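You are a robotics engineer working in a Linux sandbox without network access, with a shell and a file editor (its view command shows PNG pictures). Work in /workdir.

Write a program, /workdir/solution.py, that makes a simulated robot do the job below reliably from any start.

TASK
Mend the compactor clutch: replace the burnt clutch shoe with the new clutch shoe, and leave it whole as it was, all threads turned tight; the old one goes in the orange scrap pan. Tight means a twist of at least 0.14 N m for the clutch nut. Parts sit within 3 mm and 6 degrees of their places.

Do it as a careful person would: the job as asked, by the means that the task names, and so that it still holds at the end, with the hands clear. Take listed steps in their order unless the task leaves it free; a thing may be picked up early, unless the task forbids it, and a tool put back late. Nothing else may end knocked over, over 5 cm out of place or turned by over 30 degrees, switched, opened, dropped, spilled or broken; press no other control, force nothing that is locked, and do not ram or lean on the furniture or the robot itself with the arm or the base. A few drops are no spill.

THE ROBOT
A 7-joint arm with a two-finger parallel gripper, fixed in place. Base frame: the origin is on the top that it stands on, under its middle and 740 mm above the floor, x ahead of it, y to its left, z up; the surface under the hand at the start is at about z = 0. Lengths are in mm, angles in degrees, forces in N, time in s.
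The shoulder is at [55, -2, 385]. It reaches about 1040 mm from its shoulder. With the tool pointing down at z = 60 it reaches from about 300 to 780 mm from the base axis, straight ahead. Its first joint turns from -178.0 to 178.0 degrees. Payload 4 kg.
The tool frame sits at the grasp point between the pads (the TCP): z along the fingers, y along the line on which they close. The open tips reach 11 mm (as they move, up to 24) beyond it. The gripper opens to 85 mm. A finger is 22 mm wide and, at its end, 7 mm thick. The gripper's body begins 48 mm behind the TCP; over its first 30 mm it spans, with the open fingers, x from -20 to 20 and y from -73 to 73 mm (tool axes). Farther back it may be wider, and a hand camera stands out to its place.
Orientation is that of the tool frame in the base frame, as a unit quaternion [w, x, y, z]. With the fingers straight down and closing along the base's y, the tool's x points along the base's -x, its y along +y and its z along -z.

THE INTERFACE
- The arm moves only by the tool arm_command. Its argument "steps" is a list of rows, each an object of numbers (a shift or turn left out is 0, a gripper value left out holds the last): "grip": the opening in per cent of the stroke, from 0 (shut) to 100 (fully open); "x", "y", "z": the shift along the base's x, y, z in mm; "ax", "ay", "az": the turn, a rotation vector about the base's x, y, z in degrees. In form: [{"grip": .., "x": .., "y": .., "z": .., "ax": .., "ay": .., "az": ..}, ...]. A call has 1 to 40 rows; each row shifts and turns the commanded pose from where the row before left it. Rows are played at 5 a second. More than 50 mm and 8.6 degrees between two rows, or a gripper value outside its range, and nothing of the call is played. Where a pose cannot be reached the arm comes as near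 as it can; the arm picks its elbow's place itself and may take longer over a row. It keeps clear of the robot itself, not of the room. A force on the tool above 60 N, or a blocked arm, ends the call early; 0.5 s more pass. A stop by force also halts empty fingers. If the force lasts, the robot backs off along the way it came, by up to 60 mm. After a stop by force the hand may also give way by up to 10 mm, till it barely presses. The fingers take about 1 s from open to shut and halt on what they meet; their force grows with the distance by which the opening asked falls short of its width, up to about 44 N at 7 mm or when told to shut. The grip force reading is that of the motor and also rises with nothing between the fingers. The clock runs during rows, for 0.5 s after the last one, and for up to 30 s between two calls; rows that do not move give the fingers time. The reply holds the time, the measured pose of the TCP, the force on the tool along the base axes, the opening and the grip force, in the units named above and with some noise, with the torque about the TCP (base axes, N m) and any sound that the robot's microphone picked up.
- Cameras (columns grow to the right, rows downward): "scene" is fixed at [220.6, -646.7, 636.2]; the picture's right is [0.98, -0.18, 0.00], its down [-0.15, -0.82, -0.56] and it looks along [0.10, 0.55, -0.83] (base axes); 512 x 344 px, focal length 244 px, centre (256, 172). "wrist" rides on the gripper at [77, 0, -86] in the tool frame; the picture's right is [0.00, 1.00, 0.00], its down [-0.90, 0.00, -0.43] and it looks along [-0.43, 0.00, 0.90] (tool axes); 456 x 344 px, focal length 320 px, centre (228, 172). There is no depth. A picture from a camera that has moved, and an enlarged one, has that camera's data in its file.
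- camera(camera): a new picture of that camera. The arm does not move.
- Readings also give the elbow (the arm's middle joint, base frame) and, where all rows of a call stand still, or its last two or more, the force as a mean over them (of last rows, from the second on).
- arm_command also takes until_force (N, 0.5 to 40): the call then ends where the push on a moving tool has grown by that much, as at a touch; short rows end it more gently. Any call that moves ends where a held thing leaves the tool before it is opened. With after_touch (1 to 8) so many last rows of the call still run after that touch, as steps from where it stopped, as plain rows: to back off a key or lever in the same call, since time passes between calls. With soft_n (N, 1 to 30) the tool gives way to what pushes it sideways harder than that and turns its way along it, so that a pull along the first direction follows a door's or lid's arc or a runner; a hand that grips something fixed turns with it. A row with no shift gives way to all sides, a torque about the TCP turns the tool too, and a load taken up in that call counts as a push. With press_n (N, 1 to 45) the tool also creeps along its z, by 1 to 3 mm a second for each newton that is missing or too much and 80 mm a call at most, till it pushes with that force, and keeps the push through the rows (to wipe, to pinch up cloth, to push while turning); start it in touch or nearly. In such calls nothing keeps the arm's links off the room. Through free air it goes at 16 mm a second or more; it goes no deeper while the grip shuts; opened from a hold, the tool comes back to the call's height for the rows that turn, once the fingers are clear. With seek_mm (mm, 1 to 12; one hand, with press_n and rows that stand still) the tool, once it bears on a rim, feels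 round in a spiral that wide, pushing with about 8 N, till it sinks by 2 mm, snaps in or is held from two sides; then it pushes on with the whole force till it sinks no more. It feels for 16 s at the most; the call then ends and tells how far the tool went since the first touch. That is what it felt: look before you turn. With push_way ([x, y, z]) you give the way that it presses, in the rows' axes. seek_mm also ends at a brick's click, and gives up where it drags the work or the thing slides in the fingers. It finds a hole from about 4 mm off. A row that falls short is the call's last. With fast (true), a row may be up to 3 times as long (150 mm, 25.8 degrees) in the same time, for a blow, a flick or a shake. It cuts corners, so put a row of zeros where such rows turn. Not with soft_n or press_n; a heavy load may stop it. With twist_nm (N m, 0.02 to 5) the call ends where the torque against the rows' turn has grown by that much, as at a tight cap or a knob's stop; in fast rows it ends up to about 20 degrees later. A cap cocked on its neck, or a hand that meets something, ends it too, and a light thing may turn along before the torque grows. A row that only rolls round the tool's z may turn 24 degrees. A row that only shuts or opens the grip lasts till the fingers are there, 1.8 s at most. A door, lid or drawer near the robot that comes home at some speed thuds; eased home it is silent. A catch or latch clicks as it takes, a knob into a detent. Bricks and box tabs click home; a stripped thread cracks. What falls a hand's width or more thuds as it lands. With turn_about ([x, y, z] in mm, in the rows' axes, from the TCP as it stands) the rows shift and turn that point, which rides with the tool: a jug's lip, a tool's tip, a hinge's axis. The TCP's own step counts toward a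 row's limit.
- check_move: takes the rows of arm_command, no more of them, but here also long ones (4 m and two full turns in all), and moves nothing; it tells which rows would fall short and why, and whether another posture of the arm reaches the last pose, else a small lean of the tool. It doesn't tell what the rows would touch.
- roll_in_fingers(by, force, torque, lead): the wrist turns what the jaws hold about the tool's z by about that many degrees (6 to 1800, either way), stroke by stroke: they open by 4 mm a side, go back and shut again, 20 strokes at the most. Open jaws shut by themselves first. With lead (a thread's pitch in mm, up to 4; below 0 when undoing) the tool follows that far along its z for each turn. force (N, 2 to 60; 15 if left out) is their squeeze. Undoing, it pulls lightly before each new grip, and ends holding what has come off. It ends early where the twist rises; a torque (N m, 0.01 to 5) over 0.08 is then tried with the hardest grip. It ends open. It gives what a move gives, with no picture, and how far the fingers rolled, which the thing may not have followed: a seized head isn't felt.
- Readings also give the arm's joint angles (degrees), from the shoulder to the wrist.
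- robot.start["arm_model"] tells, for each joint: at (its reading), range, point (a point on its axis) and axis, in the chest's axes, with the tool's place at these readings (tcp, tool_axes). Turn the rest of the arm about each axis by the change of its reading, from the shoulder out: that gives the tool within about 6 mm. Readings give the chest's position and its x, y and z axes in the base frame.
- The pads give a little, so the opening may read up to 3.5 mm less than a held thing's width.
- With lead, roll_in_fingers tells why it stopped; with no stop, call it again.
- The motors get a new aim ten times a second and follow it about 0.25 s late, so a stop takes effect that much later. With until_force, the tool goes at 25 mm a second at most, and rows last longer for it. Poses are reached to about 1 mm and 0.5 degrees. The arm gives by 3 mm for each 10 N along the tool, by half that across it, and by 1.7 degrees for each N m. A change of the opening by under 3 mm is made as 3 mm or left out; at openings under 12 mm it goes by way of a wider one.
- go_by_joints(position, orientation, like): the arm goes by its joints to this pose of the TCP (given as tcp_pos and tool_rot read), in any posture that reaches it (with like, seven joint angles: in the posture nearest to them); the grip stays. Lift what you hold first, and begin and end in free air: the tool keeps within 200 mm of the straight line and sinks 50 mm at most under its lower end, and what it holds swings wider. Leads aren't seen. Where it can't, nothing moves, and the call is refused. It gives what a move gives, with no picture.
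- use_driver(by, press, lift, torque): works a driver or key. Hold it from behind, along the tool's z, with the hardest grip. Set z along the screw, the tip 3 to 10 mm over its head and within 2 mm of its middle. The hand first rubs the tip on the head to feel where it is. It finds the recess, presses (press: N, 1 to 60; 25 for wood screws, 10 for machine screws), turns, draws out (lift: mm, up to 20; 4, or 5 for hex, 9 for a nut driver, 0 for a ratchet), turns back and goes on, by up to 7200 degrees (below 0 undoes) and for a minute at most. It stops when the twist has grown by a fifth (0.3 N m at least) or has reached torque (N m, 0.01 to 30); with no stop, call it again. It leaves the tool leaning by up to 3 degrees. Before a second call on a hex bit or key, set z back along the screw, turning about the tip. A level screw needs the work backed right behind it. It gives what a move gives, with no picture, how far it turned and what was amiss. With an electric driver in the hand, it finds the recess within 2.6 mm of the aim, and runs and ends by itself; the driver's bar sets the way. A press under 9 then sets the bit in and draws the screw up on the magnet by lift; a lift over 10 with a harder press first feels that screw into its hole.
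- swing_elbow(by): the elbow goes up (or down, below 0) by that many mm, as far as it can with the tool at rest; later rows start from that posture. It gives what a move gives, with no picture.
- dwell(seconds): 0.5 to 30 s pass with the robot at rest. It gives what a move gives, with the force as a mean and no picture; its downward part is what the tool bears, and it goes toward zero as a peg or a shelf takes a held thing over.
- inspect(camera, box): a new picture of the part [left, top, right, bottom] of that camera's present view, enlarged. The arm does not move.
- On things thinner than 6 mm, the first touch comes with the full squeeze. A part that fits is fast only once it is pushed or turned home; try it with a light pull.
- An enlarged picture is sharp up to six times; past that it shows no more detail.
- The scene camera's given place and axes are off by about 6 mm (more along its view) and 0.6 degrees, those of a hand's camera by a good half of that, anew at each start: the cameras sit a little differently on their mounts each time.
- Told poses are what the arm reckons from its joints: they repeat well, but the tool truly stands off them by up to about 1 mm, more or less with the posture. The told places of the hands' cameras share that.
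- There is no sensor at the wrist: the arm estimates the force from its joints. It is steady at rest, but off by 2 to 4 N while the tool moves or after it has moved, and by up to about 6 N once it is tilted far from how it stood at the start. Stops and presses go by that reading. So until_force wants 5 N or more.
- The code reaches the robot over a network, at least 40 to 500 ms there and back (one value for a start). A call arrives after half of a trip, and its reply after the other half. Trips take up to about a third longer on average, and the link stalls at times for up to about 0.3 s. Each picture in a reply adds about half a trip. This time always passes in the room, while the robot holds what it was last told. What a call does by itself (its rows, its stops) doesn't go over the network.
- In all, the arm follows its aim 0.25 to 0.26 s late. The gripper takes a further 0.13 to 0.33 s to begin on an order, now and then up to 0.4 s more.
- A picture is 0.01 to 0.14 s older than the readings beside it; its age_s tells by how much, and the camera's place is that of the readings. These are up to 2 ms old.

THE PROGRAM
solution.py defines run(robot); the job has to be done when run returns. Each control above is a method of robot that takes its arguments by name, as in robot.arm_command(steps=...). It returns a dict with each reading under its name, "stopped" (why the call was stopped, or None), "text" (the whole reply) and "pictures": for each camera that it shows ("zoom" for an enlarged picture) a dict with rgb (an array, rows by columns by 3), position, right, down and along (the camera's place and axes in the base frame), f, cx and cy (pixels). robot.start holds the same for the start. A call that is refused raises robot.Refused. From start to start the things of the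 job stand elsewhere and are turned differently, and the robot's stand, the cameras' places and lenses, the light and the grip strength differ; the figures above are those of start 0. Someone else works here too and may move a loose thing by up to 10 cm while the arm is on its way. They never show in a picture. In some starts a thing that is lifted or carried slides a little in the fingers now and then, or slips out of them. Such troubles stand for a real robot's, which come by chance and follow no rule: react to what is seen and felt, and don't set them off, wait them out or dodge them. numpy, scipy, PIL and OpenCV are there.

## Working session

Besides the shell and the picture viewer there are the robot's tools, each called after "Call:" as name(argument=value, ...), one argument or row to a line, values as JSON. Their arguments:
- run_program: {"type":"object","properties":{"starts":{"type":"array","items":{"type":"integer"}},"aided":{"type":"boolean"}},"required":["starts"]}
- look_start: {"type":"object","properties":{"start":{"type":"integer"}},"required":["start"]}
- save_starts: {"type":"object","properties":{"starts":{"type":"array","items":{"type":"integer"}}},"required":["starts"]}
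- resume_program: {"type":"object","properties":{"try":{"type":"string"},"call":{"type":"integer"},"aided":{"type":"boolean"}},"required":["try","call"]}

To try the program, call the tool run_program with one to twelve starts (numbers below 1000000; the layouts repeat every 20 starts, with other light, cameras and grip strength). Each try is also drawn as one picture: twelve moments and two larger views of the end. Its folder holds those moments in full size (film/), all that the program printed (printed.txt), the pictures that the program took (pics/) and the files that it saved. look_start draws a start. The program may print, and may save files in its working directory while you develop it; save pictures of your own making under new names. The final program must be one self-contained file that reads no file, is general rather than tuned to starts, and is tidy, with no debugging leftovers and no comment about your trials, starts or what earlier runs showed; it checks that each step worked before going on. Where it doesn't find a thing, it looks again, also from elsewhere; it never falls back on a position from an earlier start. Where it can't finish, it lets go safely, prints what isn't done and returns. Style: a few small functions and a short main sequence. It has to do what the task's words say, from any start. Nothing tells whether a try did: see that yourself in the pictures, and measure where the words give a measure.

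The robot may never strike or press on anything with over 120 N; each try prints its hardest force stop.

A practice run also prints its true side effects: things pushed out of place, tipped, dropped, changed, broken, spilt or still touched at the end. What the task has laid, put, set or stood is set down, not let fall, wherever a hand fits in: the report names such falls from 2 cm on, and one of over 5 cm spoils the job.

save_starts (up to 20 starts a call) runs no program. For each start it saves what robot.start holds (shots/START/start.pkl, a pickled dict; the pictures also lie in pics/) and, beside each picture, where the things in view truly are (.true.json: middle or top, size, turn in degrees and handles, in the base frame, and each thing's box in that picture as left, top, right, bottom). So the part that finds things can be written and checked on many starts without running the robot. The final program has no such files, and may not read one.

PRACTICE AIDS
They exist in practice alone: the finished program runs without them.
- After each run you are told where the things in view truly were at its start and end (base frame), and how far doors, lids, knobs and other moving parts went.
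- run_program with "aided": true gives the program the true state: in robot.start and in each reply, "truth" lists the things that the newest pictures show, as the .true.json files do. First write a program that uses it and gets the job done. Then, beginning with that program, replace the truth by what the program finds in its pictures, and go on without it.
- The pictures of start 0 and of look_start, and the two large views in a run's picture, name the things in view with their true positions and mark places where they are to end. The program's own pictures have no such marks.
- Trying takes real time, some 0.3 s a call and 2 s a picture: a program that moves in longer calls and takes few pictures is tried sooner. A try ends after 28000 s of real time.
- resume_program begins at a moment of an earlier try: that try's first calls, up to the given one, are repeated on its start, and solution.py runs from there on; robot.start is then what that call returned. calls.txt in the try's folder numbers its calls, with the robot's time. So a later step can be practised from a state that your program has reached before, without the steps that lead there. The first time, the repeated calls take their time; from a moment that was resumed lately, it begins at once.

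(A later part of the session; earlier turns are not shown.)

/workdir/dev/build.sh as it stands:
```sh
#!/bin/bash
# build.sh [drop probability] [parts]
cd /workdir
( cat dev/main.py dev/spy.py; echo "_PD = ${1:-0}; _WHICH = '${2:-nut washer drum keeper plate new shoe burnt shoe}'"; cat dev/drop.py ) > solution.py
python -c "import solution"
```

```bash
cd /workdir; sed -n 1,420p dev/main.py
```

```text
"""Replaces the burnt shoe of a compactor clutch.

Every part is found by laying a model of its edges on the pictures. The nut, washer, drum and
keeper plate are parked on free wood, the shoes are exchanged, and the stack is built up again.
Poses are 4x4 matrices in the base frame; lengths are in mm and angles in degrees.
"""
from contextlib import suppress
from dataclasses import dataclass, replace
from functools import cached_property, partial
from itertools import chain, islice, product
from operator import itemgetter

import cv2
import numpy as np
from numpy.linalg import inv, norm
from scipy.spatial.transform import Rotation

ARM_AXIS = np.array([60., 0.])      # where the first joint stands
DOWN = np.diag([1., -1., -1., 1.])  # turns an upright frame into a tool that points down
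CLEAR = 155                         # a height of the TCP with the fingers above the shaft
LOOKOUT, OVERVIEW = 300, 400        # heights above the leaflet
PIN_CIRCLE = 38.7                   # from the shaft to the line of a shoe's two pins
SHAFT_TIP, THREAD_START = 117.5, 115
PITCH = 1.75
TIGHT = .3                          # N m
FOUND, STILL_THERE = .55, .42       # share of a model's edges that a picture has to show
FOUND_ALL_ROUND = .46               # the same as a mean over pictures from all sides
TRIES = 12
SCORE = itemgetter(1)               # of a fit, which is a pose and its score


class Lost(Exception):
    """A thing is not where it was thought to be: the given one, or else the one being handled."""

    def __init__(self, why, thing=None):
        super().__init__(why)
        self.thing = thing


class Stuck(Exception):
    """The job cannot be finished."""


# ---------------------------------------------------------------- poses

def frame(xyz=(0, 0, 0), yaw=0., lean=(0., 0.)):
    """The pose at xyz, turned about the vertical and then leant about its own x and y."""
    pose = np.eye(4)
    turn = Rotation.from_euler('z', yaw, degrees=True) * Rotation.from_rotvec([*lean, 0], degrees=True)
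    pose[:3, :3], pose[:3, 3] = turn.as_matrix(), xyz
    return pose


def yaw_of(pose):
    return np.degrees(np.arctan2(pose[1, 0] - pose[0, 1], pose[0, 0] + pose[1, 1]))


def tilt_of(pose):
    return np.degrees(np.arccos(np.clip(pose[2, 2], -1, 1)))


def nudge(x):
    """The pose of a small shift x[:3] and turn x[3:6]; one for each row if x has rows."""
    pose = np.tile(np.eye(4), (*x.shape[:-1], 1, 1))
    pose[..., :3, :3], pose[..., :3, 3] = Rotation.from_rotvec(x[..., 3:6], degrees=True).as_matrix(), x[..., :3]
    return pose


def shifted(pose, shifts):
    poses = np.tile(pose, (len(shifts), 1, 1))
    poses[:, :3, 3] += shifts
    return poses


def raised(pose, height):
    return frame((0, 0, height)) @ pose


def levelled(pose):
    return frame(pose[:3, 3], yaw_of(pose))


def place(pose, points):
    return np.asarray(points, float) @ pose[:3, :3].T + pose[:3, 3]


def wrap(angle):
    return (angle + 180) % 360 - 180


def azimuth(point):
    return np.degrees(np.arctan2(point[1] - ARM_AXIS[1], point[0] - ARM_AXIS[0]))


def to_polar(tool):
    """A tool pose as azimuth, radius, height, roll of the wrist and two leans."""
    upright, bearing = tool @ DOWN, azimuth(tool[:, 3])
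    lean = Rotation.from_matrix((frame(yaw=-yaw_of(upright)) @ upright)[:3, :3]).as_rotvec(degrees=True)
    return np.r_[bearing, norm(tool[:2, 3] - ARM_AXIS), tool[2, 3], wrap(yaw_of(upright) - bearing), lean[:2]]


def from_polar(bearing, radius, z, roll=0., *lean):
    xyz = place(frame((*ARM_AXIS, z), bearing), (radius, 0, 0))
    return frame(xyz, bearing + roll, lean or (0, 0)) @ DOWN


def above(point, z, roll=0.):
    return frame((*point[:2], z), azimuth(point) + roll) @ DOWN


def grid(*axes):
    return np.stack(np.meshgrid(*axes, indexing='ij'), -1).reshape(-1, len(axes)).astype(float)


# ---------------------------------------------------------------- the things of the job

def arc(radius, x=0., y=0., start=0., end=360., sides=48):
    a = np.radians(np.linspace(start, end, sides + 1))
    return np.c_[x + radius * np.cos(a), y + radius * np.sin(a)]


def hexagon(inradius):
    return arc(inradius / np.cos(np.pi / 6), sides=6)


def slab(length, width, radius=10):
    x, y = length / 2 - radius, width / 2 - radius
    bends = [arc(radius, a * x, b * y, 90 * k, 90 * k + 90, 4)
             for k, (a, b) in enumerate([(1, 1), (-1, 1), (-1, -1), (1, -1)])]
    return np.vstack(bends + [bends[0][:1]])


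def rim(outline, z, count, top=True, wall=True):
    """Points on a level edge: place, tangent and the normals of the faces that show it."""
    sides = np.diff(outline, axis=0)
    run = np.r_[0, np.cumsum(norm(sides, axis=1))]
    at = (np.arange(count) + .5) * run[-1] / count
    k = np.searchsorted(run, at) - 1
    along = np.c_[sides[k] / np.diff(run)[k, None], np.zeros(count)]
    points = np.c_[outline[k], np.full(count, z)] + along * (at - run[k])[:, None]
    up = np.tile([0., 0., 1.], (count, 1))
    out = np.cross(along, up)
    return np.stack([points, along, up if top else out, out if wall else up], 1)


def posts(outline, *heights):
    """Points on the upright edges at the inner corners of an outline."""
    out = np.cross(np.c_[np.diff(outline, axis=0), np.zeros(len(outline) - 1)], (0, 0, 1))
    return np.array([[(*corner, z), (0, 0, 1), *out[k:k + 2]] for k, corner in enumerate(outline[1:-1]) for z in heights])


def both_faces(height, *rims):
    """The edges of a part whose underside mirrors its top."""
    top = np.vstack(rims)
    bottom = top * [1, 1, -1]
    bottom[:, 0, 2] += height
    return np.vstack([top, bottom])


def moved(edges, pose):
    edges = edges @ pose[:3, :3].T
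    edges[:, 0] += pose[:3, 3]
    return edges


@dataclass(frozen=True, eq=False)
class Part:
    """A thing's shape, measured from the middle of its underside."""
    name: str
    edges: np.ndarray
    solids: tuple = ()    # outlines with their heights; later ones replace earlier ones
    period: int = 0       # the turn after which it looks the same; 0 if it is round
    seat: float = 0       # the height of its underside in the clutch
    pinch: tuple = ()     # the height that the fingers aim at, and how far their tips pass it
    spans: tuple = ()     # ways to take it: turn of the tool, width, offset along its x
    tilts: tuple = ()     # how it may lean after a fall

    @cached_property
    def radius(self):
        return norm(self.edges[:, 0, :2], axis=1).max()

    @cached_property
    def hull(self):
        """The corners of its upper and lower outlines."""
        return np.array([(x, y, z) for outline, top in self.solids for z in (0, top)
                         for x, y in cv2.approxPolyDP(np.float32(outline), .5, True)[:, 0]])

    def bottom(self, pose):
        return place(pose, self.hull)[:, 2].min()

    @cached_property
    def middle(self):
        return (self.hull.min(0) + self.hull.max(0)) / 2

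    @cached_property
    def step(self):
        """How far apart its poses are tried in a search."""
        return float(np.clip(self.radius / 10, 2, 8))

    def attitudes(self, tipped=False):
        """For each way it may lie, level or also leaning and on edge, its turns with its middle at the origin."""
        spins = np.linspace(0, self.period, self.period // 130 + 3)[:-1] if self.period else [0]
        ways = [frame(lean=(0, tilt)) @ frame(yaw=spin) for tilt in self.tilts * tipped for spin in spins]
        step = 90 * self.step / self.radius
        return [[frame(yaw=turn) @ way @ frame(-self.middle) for turn in np.arange(0, period, step)]
                for way, period in [(frame(), self.period or 1), *product(ways, [360])]]


def all_round(width, step=15, first=0):
    return tuple((turn, width, 0) for turn in range(first, 360, step))


SHOE_BACK = np.array([[-.5, 38.2], [-9.8, 25.7], [-9.8, -25.7], [-.5, -38.2]])
SHOE_FRONT = arc(54, -PIN_CIRCLE, 0, -45, 45)
LINING = arc(56.7, -PIN_CIRCLE, 0, -41, 41)
BOLTS = [arc(7, x, y) for x in (-68.5, 68.5) for y in (-58.5, 58.5)]

NUT = Part('nut', both_faces(11, rim(hexagon(9.5), 10, 36), rim(hexagon(8.75), 11, 18, wall=False),
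                             rim(arc(7.25), 11, 18, wall=False), rim(arc(6.25), 9.9, 18, wall=False),
                             posts(arc(10.97, end=420, sides=7), 6.5, 8.5)),
           ((hexagon(9.5), 11),), period=60, seat=104, pinch=(5.5, 3.5), spans=all_round(19, 60) + all_round(22, 60, 30), tilts=(30, 60, 90))
WASHER = Part('washer', both_faces(8, rim(arc(15.9), 7.9, 48), rim(arc(7.5), 8, 12, wall=False),
                                   rim(arc(6.6), 6.6, 16, wall=False)),
              ((arc(16), 8),), seat=96, pinch=(4, 2.2), spans=all_round(32), tilts=(20, 45, 70, 90))
DRUM = Part('drum', np.vstack([rim(arc(60.7), 30.7, 60), rim(arc(58.2), 33.4, 24, top=False),
                               rim(arc(26), 50.3, 40), rim(arc(10), 50.2, 16, wall=False)]),
            ((arc(61), 33), (arc(26), 51)), seat=45, pinch=(43, 7.5), spans=all_round(52), tilts=(15, 30, 45))
KEEPER = Part('keeper plate', np.vstack([rim(arc(48.7), 3, 60), rim(arc(15.7), 13.6, 20),
                                         rim(arc(10.1), 13.7, 24, wall=False)]),
              ((arc(49), 3), (arc(16), 14)), seat=62, pinch=(10, 4.5), spans=all_round(32), tilts=(15, 30, 45))
SHOE = Part('new shoe', both_faces(18, rim(SHOE_BACK, 18, 32), rim(SHOE_FRONT, 18, 20, wall=False),
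                                   rim(LINING, 17.5, 24), posts(np.vstack([(5, 33), SHOE_BACK, (5, -33)]), 11, 15),
                                   *[rim(arc(r, 0, y), z, 10, wall=False)
                                     for y in (-19, 19) for r, z in ((5.7, 18), (4.35, 16.3))]),
            ((np.vstack([SHOE_BACK, LINING]), 18),), period=360, seat=44, pinch=(9, 5.5),
            spans=((0, 76, 1), (180, 76, 1), (90, 28, 4), (270, 28, 4)), tilts=(20, 45, 90))
BURNT = replace(SHOE, name='burnt shoe')
SOUND_SHOES = replace(SHOE, name='second shoe'), replace(SHOE, name='third shoe')
PINS = Part('pins', None, ((arc(4, 0, -19), 18), (arc(4, 0, 19), 18)))
THREE_SHOES = np.vstack([moved(SHOE.edges, frame(yaw=turn) @ frame((PIN_CIRCLE, 0, 0))) for turn in (0, 120, 240)])
PAN = Part('scrap pan', rim(slab(160, 130), 27, 100), ((slab(160, 130), 30), (slab(148, 118), 4)), period=180)
BASE = Part('base', np.vstack([rim(slab(160, 140), 8, 80)] + [rim(bolt, 10, 8) for bolt in BOLTS]),
            ((slab(160, 140), 8), *[(bolt, 16) for bolt in BOLTS], (arc(52), 44), (arc(10), 94), (arc(6), SHAFT_TIP)),
            period=180)
WHOLE_STACK = np.vstack([DRUM.edges[:-16], rim(arc(15.9), WASHER.seat - DRUM.seat + 7.9, 24)])


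# ---------------------------------------------------------------- pictures

class View:
    """A picture and its camera; mount corrects the camera's given pose."""
    FAINT = .3  # the strength of an edge that is just seen

    def __init__(self, picture, mount=np.zeros(6)):
        self.rgb = picture['rgb'].astype(np.float32)
        self.pose = frame(picture['position'])
        axes = np.transpose([picture['right'], picture['down'], picture['along']])
        self.pose[:3, :3] = Rotation.from_matrix(axes).as_matrix()
        self.pose = self.pose @ nudge(mount)
        self.focal, self.centre = picture['f'], np.array([picture['cx'], picture['cy']]) - .5
        self.size = np.array(self.rgb.shape[1::-1])
        self.fields = {}

    def pixels(self, points):
        q = place(inv(self.pose), points)
        return self.focal * q[..., :2] / np.maximum(q[..., 2:], 1) + self.centre

    def scale(self, point):
        """Pixels to the millimetre at a point."""
        return self.focal / norm(self.pose[:3, 3] - point)

    def behind_fingers(self, points):
        x, y = ((self.pixels(points) - self.centre) / self.focal).T
        return (y > .1) & (abs(x) > .3)

    def colours(self, points):
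        """Log brightness, warmth and greenness at points; NaN outside the picture."""
        r, g, b = cv2.split(np.log(cv2.GaussianBlur(self.rgb, (0, 0), 1) + 4))
        uv = self.pixels(points).round().astype(int)
        u, v = np.clip(uv, 0, self.size - 1).T
        colours = np.dstack([g, r - b, 2 * g - r - b])[v, u]
        colours[((uv < 0) | (uv >= self.size)).any(1)] = np.nan
        return colours

    def strength(self, blur, u, v, nx, ny):
        """How much of an edge with the normal (nx, ny) there is at (u, v); below 0 if one crosses it."""
        blur = round(max(float(blur), .8), 1)
        if blur not in self.fields:
            root = np.sqrt(self.rgb + 8)
            image = blur * cv2.GaussianBlur(root - .4 * root.mean(2, keepdims=True), (0, 0), blur)
            gx, gy = (cv2.Sobel(image, cv2.CV_32F, *way, scale=1 / 8) for way in ((1, 0), (0, 1)))
            xx, yy, xy = (gx * gx).sum(2), (gy * gy).sum(2), (gx * gy).sum(2)
            self.fields[blur] = np.dstack([xx - yy, 2 * xy]) / np.sqrt(xx + yy + 1e-6)[..., None]
        field = cv2.remap(self.fields[blur], np.float32(u), np.float32(v), cv2.INTER_LINEAR)
        return field[..., 0] * (nx * nx - ny * ny) + field[..., 1] * 2 * nx * ny

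    def project(self, edges, poses):
        """For each pose and edge point: its pixel, its normal there and whether it faces the camera."""
        relative, edges = np.float32(inv(self.pose) @ poses), np.float32(edges)
        turn, shift = relative[:, :3, :3], relative[:, :3, 3:]
        q, tangent = turn @ edges[:, 0].T + shift, turn @ edges[:, 1].T
        ray = q[:, :2] / np.maximum(q[:, 2:], 1)
        along = tangent[:, :2] - ray * tangent[:, 2:]
        along /= np.sqrt(along[:, :1] ** 2 + along[:, 1:] ** 2 + 1e-9)
        eye = -(shift * turn).sum(1)
        first, second = (eye @ edges[:, k].T > (edges[:, 0] * edges[:, k]).sum(1) for k in (2, 3))
        u, v = (float(self.focal) * ray[:, k] + float(self.centre[k]) for k in (0, 1))
        return u, v, along[:, 1], -along[:, 0], first | second

    def score(self, edges, poses, blur_mm=.3, evenly=False):
        """For each pose, the share of the visible edges that the picture shows; evenly, in its worst direction."""
        blur = blur_mm * self.scale(poses[:, :3, 3].mean(0))
        scores = []
        for some in np.array_split(poses, len(poses) // 500 + 1):
            u, v, nx, ny, facing = self.project(edges, some)
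            shown = np.tanh(self.strength(blur, u, v, nx, ny) / self.FAINT)
            weights = [facing * n * n for n in (nx, ny, nx + ny, nx - ny)] if evenly else [facing]
            scores.append(np.min([(shown * weight).sum(1) / (weight.sum(1) + evenly) for weight in weights], 0))
        return np.concatenate(scores)

    def nearest_edges(self, edges, pose, reach_mm):
        """For each edge point: its normal, the pixel of the picture's edge along it, and a weight."""
        reach = max(reach_mm * self.scale(pose[:3, 3]), 1.)
        u, v, nx, ny, facing = (a.T for a in self.project(edges, pose[None]))
        s = np.linspace(-2.5, 2.5, 21) * reach
        profile = self.strength(min(reach / 2, 2.5), u + s * nx, v + s * ny, nx, ny)
        profile = np.maximum(profile, 0) * np.exp(-.5 * (s / reach) ** 2) + 1e-6
        peak = profile.max(1, keepdims=True)
        vote = (profile / peak) ** 4
        normal, offset = np.c_[nx, ny], vote @ s / vote.sum(1)
        weight = np.tanh(peak / self.FAINT) * facing / reach ** 2
        return normal, np.c_[u, v] + offset[:, None] * normal, weight[:, 0]


def matches(views, edges, batches, step, head_start=0):
    """Yields the best poses, well apart, out of batches of poses that are step apart."""
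    fits, taken = [], []
    for poses in filter(len, batches):
        scores = np.mean([view.score(edges, poses, .7 * step, True) for view in views], 0) + head_start
        best = np.argsort(scores)[-60:]
        fits += zip(poses[best], scores[best])
    for pose, _ in sorted(fits, key=SCORE, reverse=True):
        if all(norm((pose - other)[:2, 3]) > 6 * step for other in taken):
            taken.append(pose)
            yield pose


def align(views, edges, pose, doubt, reach):
    """Refines a pose and the camera's mount, each of their 6 + 6 numbers as freely as doubt says."""
    doubt = np.r_[doubt, np.zeros(12 - len(doubt))]
    free, x = np.flatnonzero(doubt), np.zeros(12)

    def seen_as(view, x):
        return view.pose @ inv(view.pose @ nudge(x[6:])) @ pose @ nudge(x[:6])

    for window in np.geomspace(reach, .25, 12):
        left, right = np.eye(len(free)), -x[free] / doubt[free]
        for view in views:
            normal, target, weight = view.nearest_edges(edges, seen_as(view, x), window)
            miss, *varied = [((target - view.pixels(place(seen_as(view, x + dx), edges[:, 0]))) * normal).sum(1)
                             for dx in (0, *.01 * np.diag(doubt)[free])]
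            slope = (miss - np.array(varied)) / .01
            weighted = slope * .3 * weight / (1 + weight * miss ** 2)
            left, right = left + weighted @ slope.T, right + weighted @ miss
        x[free] += doubt[free] * np.linalg.solve(left, right)
    return pose @ nudge(x[:6]), x[6:]


def around(pose, shifts, turns):
    """Batches of poses near a pose, one for each turn about the vertical."""
    return [shifted(frame(pose[:3, 3], turn) @ frame(-pose[:3, 3]) @ pose, shifts) for turn in turns]


def settle(view, part, guess, window):
    """The best fit of a part near a guess, by a coarse grid, a fine grid and alignment, with its score."""
    step = max(.8, part.radius / 30, window / 8)
    turn, spin = 60 * step / part.radius, bool(part.period)
    wide, near = np.arange(-window, window + .1, step), step * np.linspace(-1, 1, 5)
    turns = np.arange(-30, 30, turn) if spin else [0]
    pose = next(matches([view], part.edges, around(guess, grid(wide, wide, [0]), turns), step))
    turns = turn * np.linspace(-2, 2, 9) if spin else [0]
    pose = next(matches([view], part.edges, around(pose, grid(near, near, [0]), turns), step / 2))
    level, leaning = (align([view], part.edges, pose, (3, 3, 3, lean, lean, 3 * spin), step / 1.5)[0] for lean in (0, 4))
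    scores = view.score(part.edges, np.array([level, leaning]))
    tipped = tilt_of(inv(guess) @ leaning) > 3 and scores[1] > scores[0] + .02
    return (leaning, scores[1]) if tipped else (level, scores[0])


def measure(view, part, guess, window):
    """The pose of a part that lies within window of a guess, and how well the picture shows it."""
    return max((settle(view, part, raised(guess, z), window) for z in (0, 2.5, -2.5, -5)), key=SCORE)


def anneal(views, part, pose):
    """Improves a pose by random trials that close in on it, each view being allowed a small error of its own."""
    random, middle = np.random.default_rng(0), frame(part.middle)
    spread, errors = np.diag([part.step] * 3 + [7.] * 3) ** 2, grid(*[np.linspace(-2.4, 2.4, 13)] * 2, [0])
    for blur in np.geomspace(.5 * part.step, .4, 12):
        fits = np.array([view.score(part.edges, shifted(pose, errors), blur, True) for view in views])
        offsets = errors[(fits - .01 * norm(errors, axis=1)).argmax(1)]
        trials = random.multivariate_normal(np.zeros(6), spread, 300)
        poses = pose @ middle @ nudge(trials) @ inv(middle)
        scores = sum(view.score(part.edges, frame(offset) @ poses, blur, True) for view, offset in zip(views, offsets))
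        best = trials[np.argsort(scores)[-25:]]
        pose = frame(offsets.mean(0)) @ pose @ middle @ nudge(best.mean(0)) @ inv(middle)
        spread = .3 * spread + .7 * best.T @ best / len(best)
    return pose, fits.max(1).mean()


def tumble(views, part, guess):
    """The pose of a part that lies near a guess in any attitude, and how well the pictures show it."""
    spots = place(guess, part.middle) + part.step / 2 * grid(*[np.arange(-6, 7)] * 2, [0])

    def fit(attitude):
        scores = np.array([view.score(part.edges[::2], shifted(attitude, spots), .35 * part.step) for view in views])
        return frame(spots[scores.argmax(1)].mean(0)) @ attitude, scores.max(1).sum()

    starts = sorted((max(map(fit, turns), key=SCORE) for turns in part.attitudes(True)), key=SCORE)[-8:]
    return max((anneal(views, part, start) for start, _ in starts), key=SCORE)
```

```bash
cd /workdir; sed -n 420,780p dev/main.py
```

```text
def freshness(view, pose):
    """Above 0 for a shoe with a bright body and an orange lining, below 0 for a burnt one."""
    lining = np.c_[arc(55.4, -PIN_CIRCLE, 0, -35, 35), np.full(49, 17.3)]
    body = grid([-6, 0, 6], [-10, -5, 0, 5, 10], [18])
    lining, body = (np.nanmedian(view.colours(place(pose, points)), 0) for points in (lining, body))
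    return body[0] - np.log(np.median(view.rgb[..., 1]) + 4) + lining[1] - body[1] - .55


# ---------------------------------------------------------------- the hand

def tip_depth(opening):
    """How far the fingertips reach beyond the TCP."""
    return np.interp(opening, (19, 30, 40, 60, 76, 85), (24.5, 23.8, 22.8, 19.3, 14.5, 11))


def hand_points(width, opening):
    """Points on the fingers, the body, the camera and the wrist, and on their way in, in the tool frame."""
    sections = (0, 0, 11), (0, 7, 11), (12, 8, 11), (22, 16, 13), (35, 24, 15), (50, 31, 20)
    fingers = [(a * half, b * (opening / 2 + thick), tip_depth(width) - back)
               for back, thick, half in sections for a in (-1, 0, 1) for b in (-1, 1)]
    body = grid([-20, 0, 20], np.linspace(-73, 73, 9), [-48])
    wrist = [(x, y, z) for x, y in arc(45, sides=16) for z in (-78, -180, -260)]
    points = np.vstack([fingers, body, wrist, grid([55, 80, 105], np.linspace(-45, 45, 7), [-68])])
    return np.vstack([points - (0, 0, back) for back in range(0, 101, 12)])


class Hand:
    """The arm with its gripper and cameras."""

    def __init__(self, robot):
        self.robot, self.mount, self.gripped = robot, np.zeros(6), 0
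        self.read(robot.start)
        self.first_pose = self.pose
        self.first_views = {name: View(picture) for name, picture in robot.start['pictures'].items()}

    def read(self, reply):
        """Takes in a reply's readings, and notices a part that has left the fingers."""
        self.pose = frame(reply['tcp_pos'])
        self.pose[:3, :3] = Rotation.from_quat(np.roll(reply['tool_rot'], -1)).as_matrix()
        self.width, self.joints = reply['grip_width'], reply['joint angles']
        if self.gripped and self.width < self.gripped - 5:
            self.open(self.gripped + 6)
            raise Lost('it slipped out of the fingers')
        return reply['stopped']

    def path(self, goals, step, turn=8):
        """Poses from here through the goals, on arcs round the arm's axis and within the roll of the wrist."""
        last, poses = to_polar(self.pose), [self.pose]
        last[3] = self.joints[6] + wrap(last[3] - self.joints[6])
        for goal in map(to_polar, goals):
            if abs(wrap(goal[3] - last[3])) < 15:
                goal[3] = last[3] + wrap(goal[3] - last[3])
            d = goal - last
            way = norm([np.radians(d[0]) * max(goal[1], last[1]), d[1], d[2]])
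            count = int(max(way / step, norm([d[0] + d[3], d[4], d[5]]) / turn)) + 1
            poses += [from_polar(*at) for at in np.linspace(last, goal, count + 1)[1:]]
            last = goal
        return poses

    def rows(self, goals, step, turn=8):
        poses = self.path(goals, step, turn)
        steps = [(*(b - a)[:3, 3], *Rotation.from_matrix((b @ inv(a))[:3, :3]).as_rotvec(degrees=True))
                 for a, b in zip(poses, poses[1:])]
        return [dict(zip(('x', 'y', 'z', 'ax', 'ay', 'az'), map(float, row))) for row in steps]

    def move(self, goal, step=40, **options):
        """Goes to a pose; tells whether it got there without a stop."""
        rows = self.rows([goal], step)
        for k in range(0, len(rows), 40):
            if self.read(self.robot.arm_command(steps=rows[k:k + 40], **options)):
                return False
        return norm((self.pose - goal)[:3, 3]) < 5

    def feel(self, goal, step=5, force=8):
        return self.move(goal, step, until_force=force)

    def seek(self):
        """Feels round under a light push for the hole or pin that the held part bears on."""
        self.read(self.robot.arm_command(steps=[{}] * 3, press_n=12, seek_mm=3))

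    def route(self, goal, z):
        """The way up from here to a height of at least z, across, and down to that height above a goal."""
        low = max(z, goal[2, 3])
        high = max(low, self.pose[2, 3])
        return [raised(pose, z - pose[2, 3]) for pose, z in ((self.pose, high), (goal, high), (goal, low))]

    def travel(self, goal, z=CLEAR, **options):
        for leg, step in enumerate((10 if self.pose[2, 3] < CLEAR else 30, 30, 30)):
            pose = self.route(goal, z)[leg]
            if norm(pose - self.pose) > 2 or norm((pose - self.pose)[:3, :3]) > .03:
                self.move(pose, step, **options)
            if leg == 0 and abs(self.joints[4]) > 90:
                bearing, _, _, roll, _, _ = to_polar(self.pose)
                self.move(from_polar(bearing, 280, 200, roll))
                self.straighten()

    def reaches(self, goal):
        rows = self.rows([*self.route(goal, CLEAR), goal], 150, 30)
        return 'fall short' not in self.robot.check_move(steps=rows[:40])['text']

    def straighten(self):
        """Brings the elbow upright and the wrist to the middle of its range, with the tool at rest."""
        bearing, _, _, roll, _, _ = to_polar(self.pose)
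        turn = np.roll(Rotation.from_matrix(self.pose[:3, :3]).as_quat(), 1)
        with suppress(self.robot.Refused):
            self.read(self.robot.go_by_joints(position=self.pose[:3, 3].tolist(), orientation=turn.tolist(),
                                              like=[float(bearing), 25, 0, 90, 0, 65, float(roll)]))

    def open(self, width=85):
        self.gripped = 0
        self.read(self.robot.arm_command(steps=[{'grip': float(np.clip(width / .85, 0, 100))}]))

    def close(self, width):
        """Shuts the fingers on something that wide."""
        self.open(0)
        if abs(self.width - width) > 4:
            self.open(self.width + 12)
            raise Lost('the fingers missed it')
        self.gripped = self.width

    def roll(self, way, **options):
        """Turns the nut on (way 1) or off (way -1) for some strokes; tells why it stopped."""
        self.gripped = 0
        return self.read(self.robot.roll_in_fingers(by=1800 * way, lead=PITCH * way, force=20, **options)) or ''

    def picture(self, point=None, radius=0, camera='wrist'):
        """A whole picture, or an enlarged one of what lies within radius of a point."""
        if not radius:
            return self.robot.camera(camera=camera)['pictures'][camera]
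        view = self.first_views[camera]
        if camera == 'wrist':
            point = place(self.first_pose @ inv(self.pose), point)
        half = view.size / 2 * np.clip(2 * radius * view.scale(point) / view.size[1], 1 / 6, 1)
        middle = np.clip(view.pixels(point), half, view.size - half)
        box = np.r_[middle - half, middle + half].round().astype(int).tolist()
        return self.robot.inspect(camera=camera, box=box)['pictures']['zoom']

    def look(self, point=None, radius=0, camera='wrist'):
        return View(self.picture(point, radius, camera), self.mount * (camera == 'wrist'))


# ---------------------------------------------------------------- the bench

class Bench:
    """Where the known things are, and a map of heights round the clutch."""
    CELL, CELLS = 2, 450

    def __init__(self, centre):
        self.poses, self.wood = {}, None
        self.corner = centre[:2] - self.CELL * self.CELLS / 2
        self.cells = self.corner + self.CELL * grid(range(self.CELLS), range(self.CELLS))
        self.clutter = np.zeros((self.CELLS, self.CELLS), np.float32)

    def index(self, points):
        return np.clip((points[:, :2] - self.corner) / self.CELL + .5, 0, self.CELLS - 1).astype(np.int32)

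    def at(self, layer, points):
        return layer[tuple(self.index(points).T)]

    def grown(self, layer, margin):
        side = 2 * round(margin / self.CELL) + 1
        return cv2.dilate(layer, cv2.getStructuringElement(cv2.MORPH_ELLIPSE, (side, side)))

    def depth(self, mask):
        """How far each cell lies inside a mask."""
        return self.CELL * cv2.distanceTransform(np.uint8(mask), cv2.DIST_L2, 5)

    def known(self, without=None):
        """The heights of the known things."""
        heights = np.zeros_like(self.clutter)
        for part, pose in self.poses.items():
            layer = np.zeros_like(heights)
            for outline, top in part.solids * (part is not without):
                corners = place(pose, np.c_[outline, np.full(len(outline), top)])
                cv2.fillPoly(layer, [self.index(corners)[:, ::-1].copy()], float(corners[:, 2].mean()))
            heights = np.maximum(heights, layer)
        return heights

    def obstacles(self, without=None):
        return np.maximum(self.known(without), self.clutter)

    def learn_wood(self, views):
        ring = place(self.poses[BASE], np.c_[np.vstack([slab(200, 180), arc(130)]), np.zeros(70)])
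        self.wood = np.nanmedian(np.vstack([view.colours(ring) for view in views]), 0)[1:]

    def learn_clutter(self, views):
        """Whatever is neither wood nor a known thing counts as a slope as steep as the leaflet."""
        ground = np.c_[self.cells, np.zeros(len(self.cells))]
        wood = np.zeros(len(ground), bool)
        for view in views:
            wood |= (norm(view.colours(ground)[:, 1:] - self.wood, axis=1) < .17) & ~view.behind_fingers(ground)
        wood = cv2.medianBlur(np.uint8(wood).reshape(self.clutter.shape), 5)
        free = wood | np.uint8(self.grown(self.known(), 10) > 0)
        _, regions = cv2.connectedComponents(np.uint8(self.depth(free) > 6))
        free = self.grown(np.uint8(regions == regions[self.CELLS // 2, self.CELLS // 2]), 6)
        self.clutter = 2 * self.depth(free == 0)

    def oddness(self, view, known, spots, low):
        """How far, from 0 to 1, spots differ in colour from others at their height; NaN behind things over low."""
        colours, rays = view.colours(spots), view.pose[:3, 3] - spots
        plain, heights = ~np.isnan(colours[:, 0]) & ~view.behind_fingers(spots), self.grown(known, 2)
        for z in np.arange(low, 130, 4):
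            plain &= self.at(heights, spots + rays * z / rays[:, 2:]) < spots[:, 2] + z
        odd = np.full(len(spots), np.nan, np.float32)
        for level in np.unique(spots[plain, 2]):
            same = plain & (spots[:, 2] == level)
            usual = np.median(colours[same, 1:], 0) if level else self.wood
            odd[same] = np.clip(norm(colours[same, 1:] - usual, axis=1) / .15 - .6, 0, 1)
        return odd

    def resting_spots(self, views, part):
        """Places in the views where a part may lie, and how much each looks like an unknown thing of its size."""
        known = self.known(part)
        spots = np.c_[self.cells, self.grown(-self.grown(-known, 18), 18).ravel()]
        odd = np.ma.masked_invalid([self.oddness(view, known, spots, part.radius / 2) for view in views]).mean(0) ** 2
        inner, outer = (cv2.GaussianBlur(odd.filled(0).reshape(known.shape), (0, 0), radius / self.CELL).ravel()
                        for radius in (part.radius / 3, 2 * part.radius))
        likely = ~odd.mask & ((inner > .15) | (spots[:, 2] > 0)) & (self.clutter.ravel() < 40)
        likely &= ~(self.index(spots) % round(part.step / self.CELL)).any(1)
        return spots[likely], (.2 * (inner - outer) - self.clutter.ravel() / 200)[likely]

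    def guesses(self, views, part, seats=(), tipped=False):
        """The likeliest poses of a part in the views, be it on one of these seats or anywhere else."""
        spots, promise = self.resting_spots(views, part)
        best = np.argsort(-promise)[:1000 if tipped else None]
        spots, promise = np.vstack([spots[best], *seats]), np.r_[promise[best], np.zeros(len(seats))]
        return (pose for pose in matches(views, part.edges[::2], self.laid(part, spots, tipped), part.step, promise)
                if part is not PAN or any(self.looks_like(part, view, pose) for view in views))

    def looks_like(self, part, view, pose):
        """Whether the colours at a pose are those of the part and no twin lies there, where edges leave a doubt."""
        if part is PAN:
            floor = place(pose, grid(np.arange(-60, 61, 15), np.arange(-45, 46, 15), [4]))
            return (view.colours(floor)[:, 1:] > self.wood + (.35, -.55)).all(1).mean() > .25
        if part not in (SHOE, BURNT):
            return True
        twins = [at[:3, 3] for other, at in self.poses.items() if other is not part and other.edges is part.edges]
        if any(norm(view.pixels(pose[:3, 3]) - view.pixels(twin)) < 14 * view.scale(twin) for twin in twins):
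            return False
        return tilt_of(pose) > 25 or freshness(view, pose) * (1 if part is SHOE else -1) > -.2

    def laid(self, part, spots, tipped=False):
        """For each attitude of a part, its poses when it is let down with its middle over these spots."""
        heights = self.known(part)
        for attitude in chain(*part.attitudes(tipped)):
            rest = spots[:, 2] + part.middle[2]
            if tipped:
                rest = np.max([self.at(heights, spots + point) - point[2] for point in place(attitude, part.hull)], 0)
            yield shifted(attitude, np.c_[spots[:, :2], rest])

    def free_spot(self, part, avoid):
        """A place on bare wood within easy reach, near the clutch and apart from other things."""
        gap = self.depth(self.obstacles(part) == 0).ravel() - part.radius
        for spot in avoid:
            gap = np.minimum(gap, norm(self.cells - spot, axis=1) - part.radius - 30)
        reach = norm(self.cells - ARM_AXIS, axis=1)
        cost = norm(self.cells - self.poses[BASE][:2, 3], axis=1) + 8 * np.maximum(0, 35 - gap)
        cost += 2 * np.maximum(0, 340 - reach)
        cost += 2 * np.maximum(0, 70 + part.radius - self.depth(self.clutter == 0).ravel())
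        cost[(gap < 10) | (reach < 280) | (reach > 680)] = np.inf
        if np.isinf(cost.min()):
            raise Stuck(f'there is no room for the {part.name}')
        return self.cells[cost.argmin()]

    def crowding(self, part):
        """A function that tells how tightly points of the hand stand among all but this part."""
        heights = self.obstacles(part)
        layers = [(self.grown(heights, margin), cost) for margin, cost in ((2, 3), (4, .7), (10, .4), (24, .2))]

        def crowding(points):
            buried = np.maximum(self.at(heights, points) - points[:, 2], 0).max()
            near = sum(cost for layer, cost in layers if (self.at(layer, points) > points[:, 2]).any())
            return near + (20 + buried) * (buried > 0)
        return crowding


# ---------------------------------------------------------------- the job

@dataclass
class Grip:
    tool: np.ndarray  # the tool's pose in the part's frame
    width: float
    opening: float
    square: bool      # whether the part can go into the clutch held so
    cost: float


def grips(part):
    """All ways to take a part: squarely, or pitched, higher up and with less room; a shoe also by its two faces."""
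    height, beyond = part.pinch
    flange = part.solids[0][1] + 1 if len(part.solids) > 1 else -np.inf
    pitches = 0, -20, 20, -35, 35, -50, 50, -70, 70, -90, 90
    for (turn, width, x), pitch, higher, slack in product(part.spans, pitches, (0, 3, 6), (12, 6)):
        depth = beyond + 4 * np.sin(np.radians(pitch)) ** 2 - higher
        tool = frame((x, 0, height), turn, (0, pitch)) @ frame((0, 0, tip_depth(width) - depth)) @ DOWN
        if higher < beyond + 1 and place(tool, grid((-11, 11), [0], [tip_depth(width)]))[:, 2].min() > flange:
            square = pitch == 0 and width == part.spans[0][1]
            cost = 4 * (not square) + abs(pitch) / 10 + higher / 3 + (slack < 12)
            yield Grip(tool, width, min(width + slack, 85), square, cost)
    if part in (SHOE, BURNT):
        for side, turn in product((-90, 90), repeat=2):
            yield Grip(frame(part.middle, 0, (0, side)) @ frame((0, 0, tip_depth(18) - 4), turn) @ DOWN, 18, 30, False, 17)


def awkwardness(tool):
    """How near a pose brings the arm to its full stretch, to the ends of its joints or to a straight wrist."""
    _, radius, _, roll, *lean = to_polar(tool)
    wrist = place(tool, (0, 0, -310)) - (*ARM_AXIS, 385)
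    cramped = max(330 - radius, 0) / 40
    folded, stretched = max(262 - norm(wrist[:2]), 0) / 8, max(norm(wrist) - 670, 0) / 15
    return (cramped + folded ** 2 + stretched ** 2 + (1 + 3 * cramped) * abs(roll) / 180 + 5 * (abs(roll) > 165)
            + (norm(lean) / 30) ** 4)


class Job:
    def __init__(self, robot):
        self.hand, self.bench, self.poses = Hand(robot), None, {}
        self.seats = {}                     # where each part belongs in the clutch
        self.load = self.grip = None        # the part last taken, and how
        self.held = None                    # its pose in the tool
        self.misses = []                    # tool poses at which it has been tried in vain

    # -------- finding things

    def sight(self, part, guess, window=6, least=STILL_THERE, camera='wrist', turns=(0,)):
        """The pose of a part near a guess or its turns about its middle, from an enlarged picture, or None."""
        view = self.hand.look(place(guess, part.middle), part.radius + window + 5, camera)
        guesses = (guess @ frame(part.middle, turn) @ frame(-part.middle) for turn in turns)
        pose, score = max((measure(view, part, guess, window) for guess in guesses), key=SCORE)
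        if score < least or self.bench and not self.bench.looks_like(part, view, pose):
            return None
        middle = place(pose, [part.middle])
        ground = self.bench.at(self.bench.known(part), middle)[0] if self.bench else 0
        if ground < 10 and part.bottom(pose) < ground + 4 and not 8 < tilt_of(pose) < 82:
            ray = middle[0] - view.pose[:3, 3]
            pose = frame(ray * (ground - part.bottom(pose)) / ray[2]) @ pose
        return pose

    def track(self, part, least=STILL_THERE):
        """Looks at a part again where it was last seen."""
        guess = self.poses[part]
        pose = self.sight(part, levelled(guess) if tilt_of(guess) < 8 else guess, least=least)
        if pose is None:
            raise Lost(f'the {part.name} has moved', part)
        self.poses[part] = pose
        return pose

    def spot(self, part, guesses, camera='wrist'):
        """Takes a close look at the first few guesses; tells whether the part is at one."""
        for guess in islice(guesses, 4):
            pose = self.sight(part, guess, 2 * part.step, FOUND, camera, range(0, part.period or 1, 180))
            if pose is not None:
                self.poses[part] = pose
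                return True
        return False

    def spot_tipped(self, part, guesses):
        """Looks from all sides at the first guesses for a part that may lean or stand on edge."""
        for guess in islice(guesses, 2):
```

```bash
cd /workdir; sed -n 780,1120p dev/main.py
```

```text
        for guess in islice(guesses, 2):
            views = list(self.look_around(place(guess, part.middle), LOOKOUT, part.radius + 14))
            pose, score = tumble(views, part, guess)
            if score > FOUND_ALL_ROUND and self.bench.looks_like(part, views[0], pose):
                self.poses[part] = pose
                return True
        return False

    def look_around(self, point, z, radius=0):
        """Views of a point from four sides; far from the clutch the hand feels its way to them."""
        for roll in (-135, -45, 45, 135):
            tool = above(point, z, roll) @ frame((.3 * z, 0, 0))
            far = norm((tool - self.poses[BASE])[:2, 3]) > 280
            self.hand.travel(tool, **{'until_force': 15} if far else {})
            yield self.hand.look(point, radius)

    def outlooks(self):
        """Rounds of views of the bench: from where the hand is, then from higher up and from other places."""
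        centre, here = self.poses[BASE][:3, 3], self.hand.pose[:3, 3]
        yield [self.hand.look()]
        yield self.look_around(here, LOOKOUT)
        yield self.look_around(centre, OVERVIEW)
        for point in centre[:2] + arc(170, sides=6)[:6]:
            if self.bench.at(self.bench.clutter, point[None]) == 0:
                yield self.look_around(point, LOOKOUT)

    def search(self, part):
        """Finds a part wherever and however it lies; after vain tries, it first trusts only views from all sides."""
        seats = [(*place(self.seats[part], part.middle)[:2], part.seat)] if part in self.seats else []
        self.hand.travel(self.hand.pose)
        if not self.hand.gripped:
            self.hand.open()
        for k, outlook in enumerate(self.outlooks()):
            views = []
            for view in outlook:
                views.append(view)
                if (k > 1 or len(self.misses) < 2) and self.spot(part, self.bench.guesses([view], part, seats)):
                    return
            if k and self.spot_tipped(part, self.bench.guesses(views, part, seats, True)):
                return
        raise Stuck(f'the {part.name} is nowhere to be seen')

    def find_clutch(self):
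        """Finds the red drum with the scene camera, or else by sweeping the hand's camera."""
        spots = grid(np.arange(-700, 850, 6), np.arange(-800, 800, 6), [DRUM.seat])
        spots = spots[abs(norm(spots[:, :2] - ARM_AXIS, axis=1) - 480) < 270]

        def sees_drum(camera):
            view = self.hand.look(camera=camera)
            colours = np.array([view.colours(spots + (x, y, 33)) for x, y in arc(44, sides=6)[:6]])
            red = (colours[..., 1] > .3) & (colours[..., 2] < -.3)
            poses = shifted(frame(), spots[red.sum(0) >= 3])
            return self.spot(DRUM, matches([view], DRUM.edges[::2], [poses], DRUM.step), camera)

        for bearing in (None, 0, -40, 40, -80, 80):
            if bearing is not None:
                self.hand.move(from_polar(bearing, 420, OVERVIEW, 0, 0, -15))
            if sees_drum('scene') or sees_drum('wrist'):
                self.hand.move(above(self.poses[DRUM][:, 3], OVERVIEW))
                if sees_drum('wrist'):
                    return
        raise Stuck('the clutch is nowhere to be seen')

    def calibrate(self):
        """Fixes the clutch's axis and the mount of the hand's camera from pictures all round the drum."""
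        self.hand.straighten()
        drum, pictures = frame((*self.poses[DRUM][:2, 3], DRUM.seat)), []
        for z, roll in ((280, 0), (165, -120), (165, -60), (165, 60), (165, 120), (165, 0)):
            self.hand.move(above(drum[:, 3], z, roll))
            pictures.append(self.hand.picture(raised(drum, 30)[:3, 3], 90))
        drum, self.hand.mount = align([View(picture) for picture in pictures], WHOLE_STACK, drum,
                                      (5, 5, 0, 0, 0, 0, 3, 3, 6, .4, .4, .4), 5)
        views = [View(picture, self.hand.mount) for picture in pictures]
        if min(view.score(WHOLE_STACK, drum[None])[0] for view in views) < STILL_THERE:
            raise Stuck('the clutch does not look as expected')
        centre = np.r_[drum[:2, 3], 0]
        self.bench = Bench(centre)
        self.poses = self.bench.poses
        turns = np.array([frame(centre, turn) for turn in range(180)])
        self.poses[BASE] = next(matches(views[:1], BASE.edges, [turns], 2))
        for part in (NUT, WASHER, DRUM, KEEPER):
            self.poses[part] = self.seats[part] = frame(centre + (0, 0, part.seat), azimuth(centre))
        self.track(NUT)

    def survey(self):
        """Finds the pan, the new shoe and the bare wood round the clutch."""
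        views = list(self.look_around(self.poses[BASE][:, 3], OVERVIEW))
        self.bench.learn_wood(views)
        for part in (PAN, SHOE):
            self.search(part)
            self.bench.learn_clutter(views)

    def find_burnt_shoe(self):
        """Finds the three shoes on the open hub; the new one is to take the place of the darkest."""
        hub = frame(raised(self.poses[BASE], SHOE.seat)[:3, 3])
        for roll in (0, 90, -90):
            self.hand.travel(above(hub[:, 3], CLEAR + 20, roll))
            view = self.hand.look(hub[:3, 3] + (0, 0, 18), 65)
            pose = next(matches([view], THREE_SHOES, [np.array([hub @ frame(yaw=t) for t in range(120)])], 1))
            pose, _ = align([view], THREE_SHOES, pose, (.3, .3, 0, 0, 0, 2), 1)
            seats = sorted((hub @ frame(yaw=yaw_of(pose) + turn) @ frame((PIN_CIRCLE, 0, 0)) for turn in (0, 120, 240)),
                           key=lambda seat: freshness(view, seat))
            if freshness(view, seats[0]) < 0 < freshness(view, seats[1]):
                self.poses.update(zip((BURNT, *SOUND_SHOES), seats))
                self.poses[PINS] = self.seats[SHOE] = seats[0]
                return
        raise Stuck('no single burnt shoe is to be seen')

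    # -------- taking and placing

    def easiest(self, part, options):
        """Of (tool pose, grip, cost, result), the result of the freest pose that the arm reaches."""
        crowding = self.bench.crowding(part)
        options = [option for option in options if tilt_of(option[0] @ DOWN) < 56]
        costs = [cost + awkwardness(tool) + crowding(place(tool, hand_points(grip.width, grip.opening)))
                 for tool, grip, cost, _ in options]
        for k in np.argsort(costs)[:60]:
            if self.hand.reaches(options[k][0]):
                return options[k][3]
        raise Stuck(f'the arm cannot reach the place of the {part.name}')

    def grip_cost(self, part, grip):
        """A grip is worse if it is awkward at the part's seat, or much like one that has just failed."""
        changes = [inv(miss) @ self.poses[part] @ grip.tool for miss in self.misses]
        repeats = sum(norm(change[:3, 3]) < 25 and change[0, 0] > .7 for change in changes)
        later = awkwardness(self.seats[part] @ grip.tool) if part in self.seats and part is not NUT else 0
        return grip.cost + min(later, 8) + 3 * repeats

    def pick(self, part):
        """Takes a part from where it lies, looking again on the way down."""
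        pose, hand = self.poses[part], self.hand
        options = [(pose @ grip.tool, grip, self.grip_cost(part, grip), grip) for grip in grips(part)]
        self.grip = grip = self.easiest(part, options)
        tool = pose @ grip.tool
        self.misses.append(tool)
        self.approach(tool @ frame((0, 0, (CLEAR - tool[2, 3]) / tool[2, 2])), hand_points(85, 85), CLEAR)
        hand.open(grip.opening)
        for back in (0,) if pose[2, 3] > 40 and tilt_of(pose) < 8 else (50, 0, 0):
            if not hand.feel(self.track(part) @ grip.tool @ frame((0, 0, -back))):
                raise Lost('something is in the way of the fingers')
        self.load, self.held = part, inv(grip.tool)
        if part is NUT and norm((self.poses[NUT] - self.poses[BASE])[:2, 3]) < 4 and 'come off' not in self.turn_nut(-1):
            raise Lost('it did not come off')
        hand.close(grip.width)
        self.misses.clear()

    def turn_nut(self, way, **options):
        """Turns the nut, setting the fingers on it anew between runs of strokes; tells why it stopped."""
        tool = next(grips(NUT)).tool
        for _ in range(TRIES):
            stop = self.hand.roll(way, **options)
            if stop:
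                return stop
            self.poses[NUT], self.held = self.hand.pose @ inv(tool), inv(tool)
            self.hand.feel(levelled(self.track(NUT)) @ tool)
        return ''

    def approach(self, goal, points, floor, without=None):
        """Goes to above a tool pose, at a height of at least floor and with these points of the tool clear."""
        heights = self.bench.grown(self.bench.obstacles(without), 14)
        swept = np.vstack([place(pose, points) - (0, 0, pose[2, 3]) for pose in self.hand.path([goal], 10)])
        self.hand.travel(goal, np.clip((self.bench.at(heights, swept) + 12 - swept[:, 2]).max(), floor, LOOKOUT))

    def carry(self, part, goal):
        """Takes the held part to above its goal, keeping it as low as the things on the way allow."""
        points = np.vstack([hand_points(self.grip.width, self.grip.width), place(self.held, part.hull)])
        tool = goal @ inv(self.held)
        way = (tool - self.hand.pose)[:2, 3]
        if norm(way) > 170 and tool[2, 3] > self.hand.pose[2, 3] + 20:
            self.approach(frame((*way * (1 - 120 / norm(way)), 0)) @ self.hand.pose, points, 0, part)
        self.approach(tool, points, 0, part)

    def check_hold(self, part):
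        """Measures how the part sits in the fingers; tells whether it could be seen there."""
        pose = self.sight(part, self.hand.pose @ self.held, 8)
        if pose is not None:
            self.held = inv(self.hand.pose) @ pose
        return pose is not None

    def gap(self, goal):
        """How far the held part is above its goal."""
        return (self.hand.pose @ self.held)[2, 3] - goal[2, 3]

    def lower(self, part, goal, slack=5):
        """Lowers the held part until it bears on something; tells whether that is at its goal."""
        tool = goal @ inv(self.held)
        if self.hand.feel(raised(tool, 5), 3):
            self.hand.feel(raised(tool, -5), 1, 6)
        return self.gap(goal) < slack

    def insert(self, part, goal):
        """Lowers the held part on to its shaft or pins, with a firmer push and a search where it hangs."""
        self.lower(part, goal)
        for seeking in (False, True):
            if self.gap(goal) > 1.8:
                if seeking:
                    self.hand.seek()
                self.hand.feel(raised(self.hand.pose, -self.gap(goal) - 5), 1, 12)
        return self.gap(goal) < 2.5

    def hover(self, part, goal, height):
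        """Carries the held part to that height over its goal, allowing for how it sits in the fingers."""
        self.carry(part, goal)
        self.hand.feel(raised(goal @ inv(self.held), height))
        seen = self.check_hold(part)
        return self.hand.feel(raised(goal @ inv(self.held), height)) and seen

    def let_go(self, part):
        """Opens the fingers, rises, and checks that the part has stayed."""
        pose = self.hand.pose @ self.held
        self.poses[part] = frame((*pose[:2, 3], part.bottom(pose)), yaw_of(pose))
        self.hand.open(self.grip.opening)
        self.hand.travel(self.hand.pose)
        return self.track(part)

    def easiest_goal(self, part, places, level=False):
        """The easiest pose for the held part at these places: level, else a little aslant, else as it hangs."""
        ways = [(frame(), 0)]
        if not level:
            ways += [(nudge(np.r_[0, 0, 0, tilt * self.grip.tool[:3, 1]]), abs(tilt) * part.radius / 250 + 4 * self.grip.square)
                     for tilt in (-20, 20, -40, 40)] + [(inv(self.grip.tool @ DOWN), 25)]
        options = []
        for way, cost in ways:
            for goal in places @ raised(way, -part.bottom(way)):
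                tool = goal @ inv(self.held)
                options.append((tool, self.grip, cost + abs(to_polar(tool)[3] - self.hand.joints[6]) / 120, goal))
        return self.easiest(part, options)

    def park(self, part):
        """Sets the held part down on bare wood."""
        tried = []
        while len(tried) < TRIES:
            tried.append(self.bench.free_spot(part, tried))
            goal = self.easiest_goal(part, [frame((*tried[-1], 0), turn) for turn in range(0, 360, 15)])
            self.hover(part, goal, 20)
            if self.lower(part, goal):
                self.let_go(part)
                return True
        raise Stuck(f'there is no room for the {part.name}')

    def scrap(self, part):
        """Sets the held part down in the pan, wherever that stands by then."""
        places = [frame((x, y, 4), turn) for x, y, turn in grid((0, -25, 25), (0, -12, 12), range(0, 360, 30))]
        goal = self.easiest_goal(part, [self.poses[PAN] @ spot for spot in places])
        self.hover(part, goal, 100)
        self.track(PAN, .3)
        if not self.lower(part, goal):
            raise Lost('something is in the way', PAN)
        self.let_go(part)
        if not self.in_pan(part):
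            raise Lost('it is not in the pan')
        return True

    def in_pan(self, part):
        """Whether a part lies wholly in the pan or, if it cannot be taken again, at least with its middle."""
        def inside(pan):
            points = part.hull if len(self.misses) < 4 else part.middle
            return (abs(place(inv(pan) @ self.poses[part], points)) < (79, 64, 45)).all()
        return inside(self.poses[PAN]) and inside(self.track(PAN))

    def fit(self, part):
        """Puts the held part on its shaft or pins."""
        seat = self.seats[part]
        entry = 26 if part is SHOE else SHAFT_TIP + 8 - seat[2, 3]
        if self.grip.square and self.hover(part, seat, entry) and self.insert(part, seat):
            self.check_seat(part, self.let_go(part))
            return True
        return False

    def check_seat(self, part, pose):
        if norm((pose - self.seats[part])[:3, 3]) > 4 or tilt_of(pose) > 4:
            raise Lost(f'the {part.name} is not home')

    def screw_on(self, nut):
        """Sets the held nut on its thread and turns it tight."""
        if not self.grip.square:
            return False
        start = raised(self.seats[nut], THREAD_START - nut.seat)
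        start = self.easiest_goal(nut, [start @ frame(yaw=turn) for turn in range(0, 360, 15)], level=True)
        if not (self.hover(nut, start, 10) and self.insert(nut, start)):
            return False
        stop = self.turn_nut(1, torque=TIGHT)
        self.check_seat(nut, self.let_go(nut))
        if 'torque asked' not in stop:
            raise Lost('the nut is not tight')
        return True

    def bring(self, part, put):
        """Takes a part and puts it away; takes it anew if it will not go, and finds it if it gets lost."""
        missing, self.misses = None, []
        for _ in range(TRIES):
            try:
                if missing:
                    self.search(missing)
                missing = None
                if not self.hand.gripped:
                    if part is BURNT and self.in_pan(part):
                        return
                    self.pick(part)
                if put(part) or put(part):
                    return
                self.park(part)
            except Lost as trouble:
                print(f'{part.name}: {trouble}')
                missing = trouble.thing or part
        raise Stuck(f'the {part.name} could not be placed')

    def withdraw(self):
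        """Sets down whatever is still held, and takes the hand clear."""
        with suppress(Stuck, Lost):
            if self.hand.gripped:
                self.park(self.load)
        with suppress(Lost):
            if self.hand.gripped:
                self.hand.feel(raised(self.hand.pose, -self.hand.pose[2, 3]), 3)
                self.hand.open(self.hand.width + 10)
        self.hand.travel(self.hand.pose, LOOKOUT)


def run(robot):
    job = Job(robot)
    cover = NUT, WASHER, DRUM, KEEPER
    steps = [('find the clutch', job.find_clutch), ('measure it', job.calibrate), ('survey the bench', job.survey),
             *[(f'take off the {part.name}', partial(job.bring, part, job.park)) for part in cover],
             ('find the burnt shoe', job.find_burnt_shoe), ('scrap it', partial(job.bring, BURNT, job.scrap)),
             *[(f'fit the {part.name}', partial(job.bring, part, job.fit)) for part in (SHOE, KEEPER, DRUM, WASHER)],
             ('tighten the nut', partial(job.bring, NUT, job.screw_on))]
    try:
        while steps:
            steps[0][1]()
            del steps[0]
        print('The clutch has its new shoe, the nut is tight and the burnt shoe is in the pan.')
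    except (Stuck, Lost, robot.Refused) as trouble:
        print(f'Stopped: {trouble}. Not done: {", ".join(name for name, _ in steps)}.')
    job.withdraw()
```

```bash
cd /workdir; cp dev/main.py dev/main_v3.py; dev/build.sh 0; tail -c 300 solution.py
```

```text
 t in T if not (job.load is SHOE and abs(t['centre'][2] - 53) < 1 and t['tilt'] < 1)]
    msg = 'DROP %s #%d ' % (job.load.name, _CALLS[0]) + ('r%.0f z%.0f t%d' % (norm(T[0]['centre'][:2] - c), T[0]['centre'][2], T[0]['tilt']) if T else 'unseen')
    _log(msg, T[:1]); _EV.append(msg)
    return rep
```

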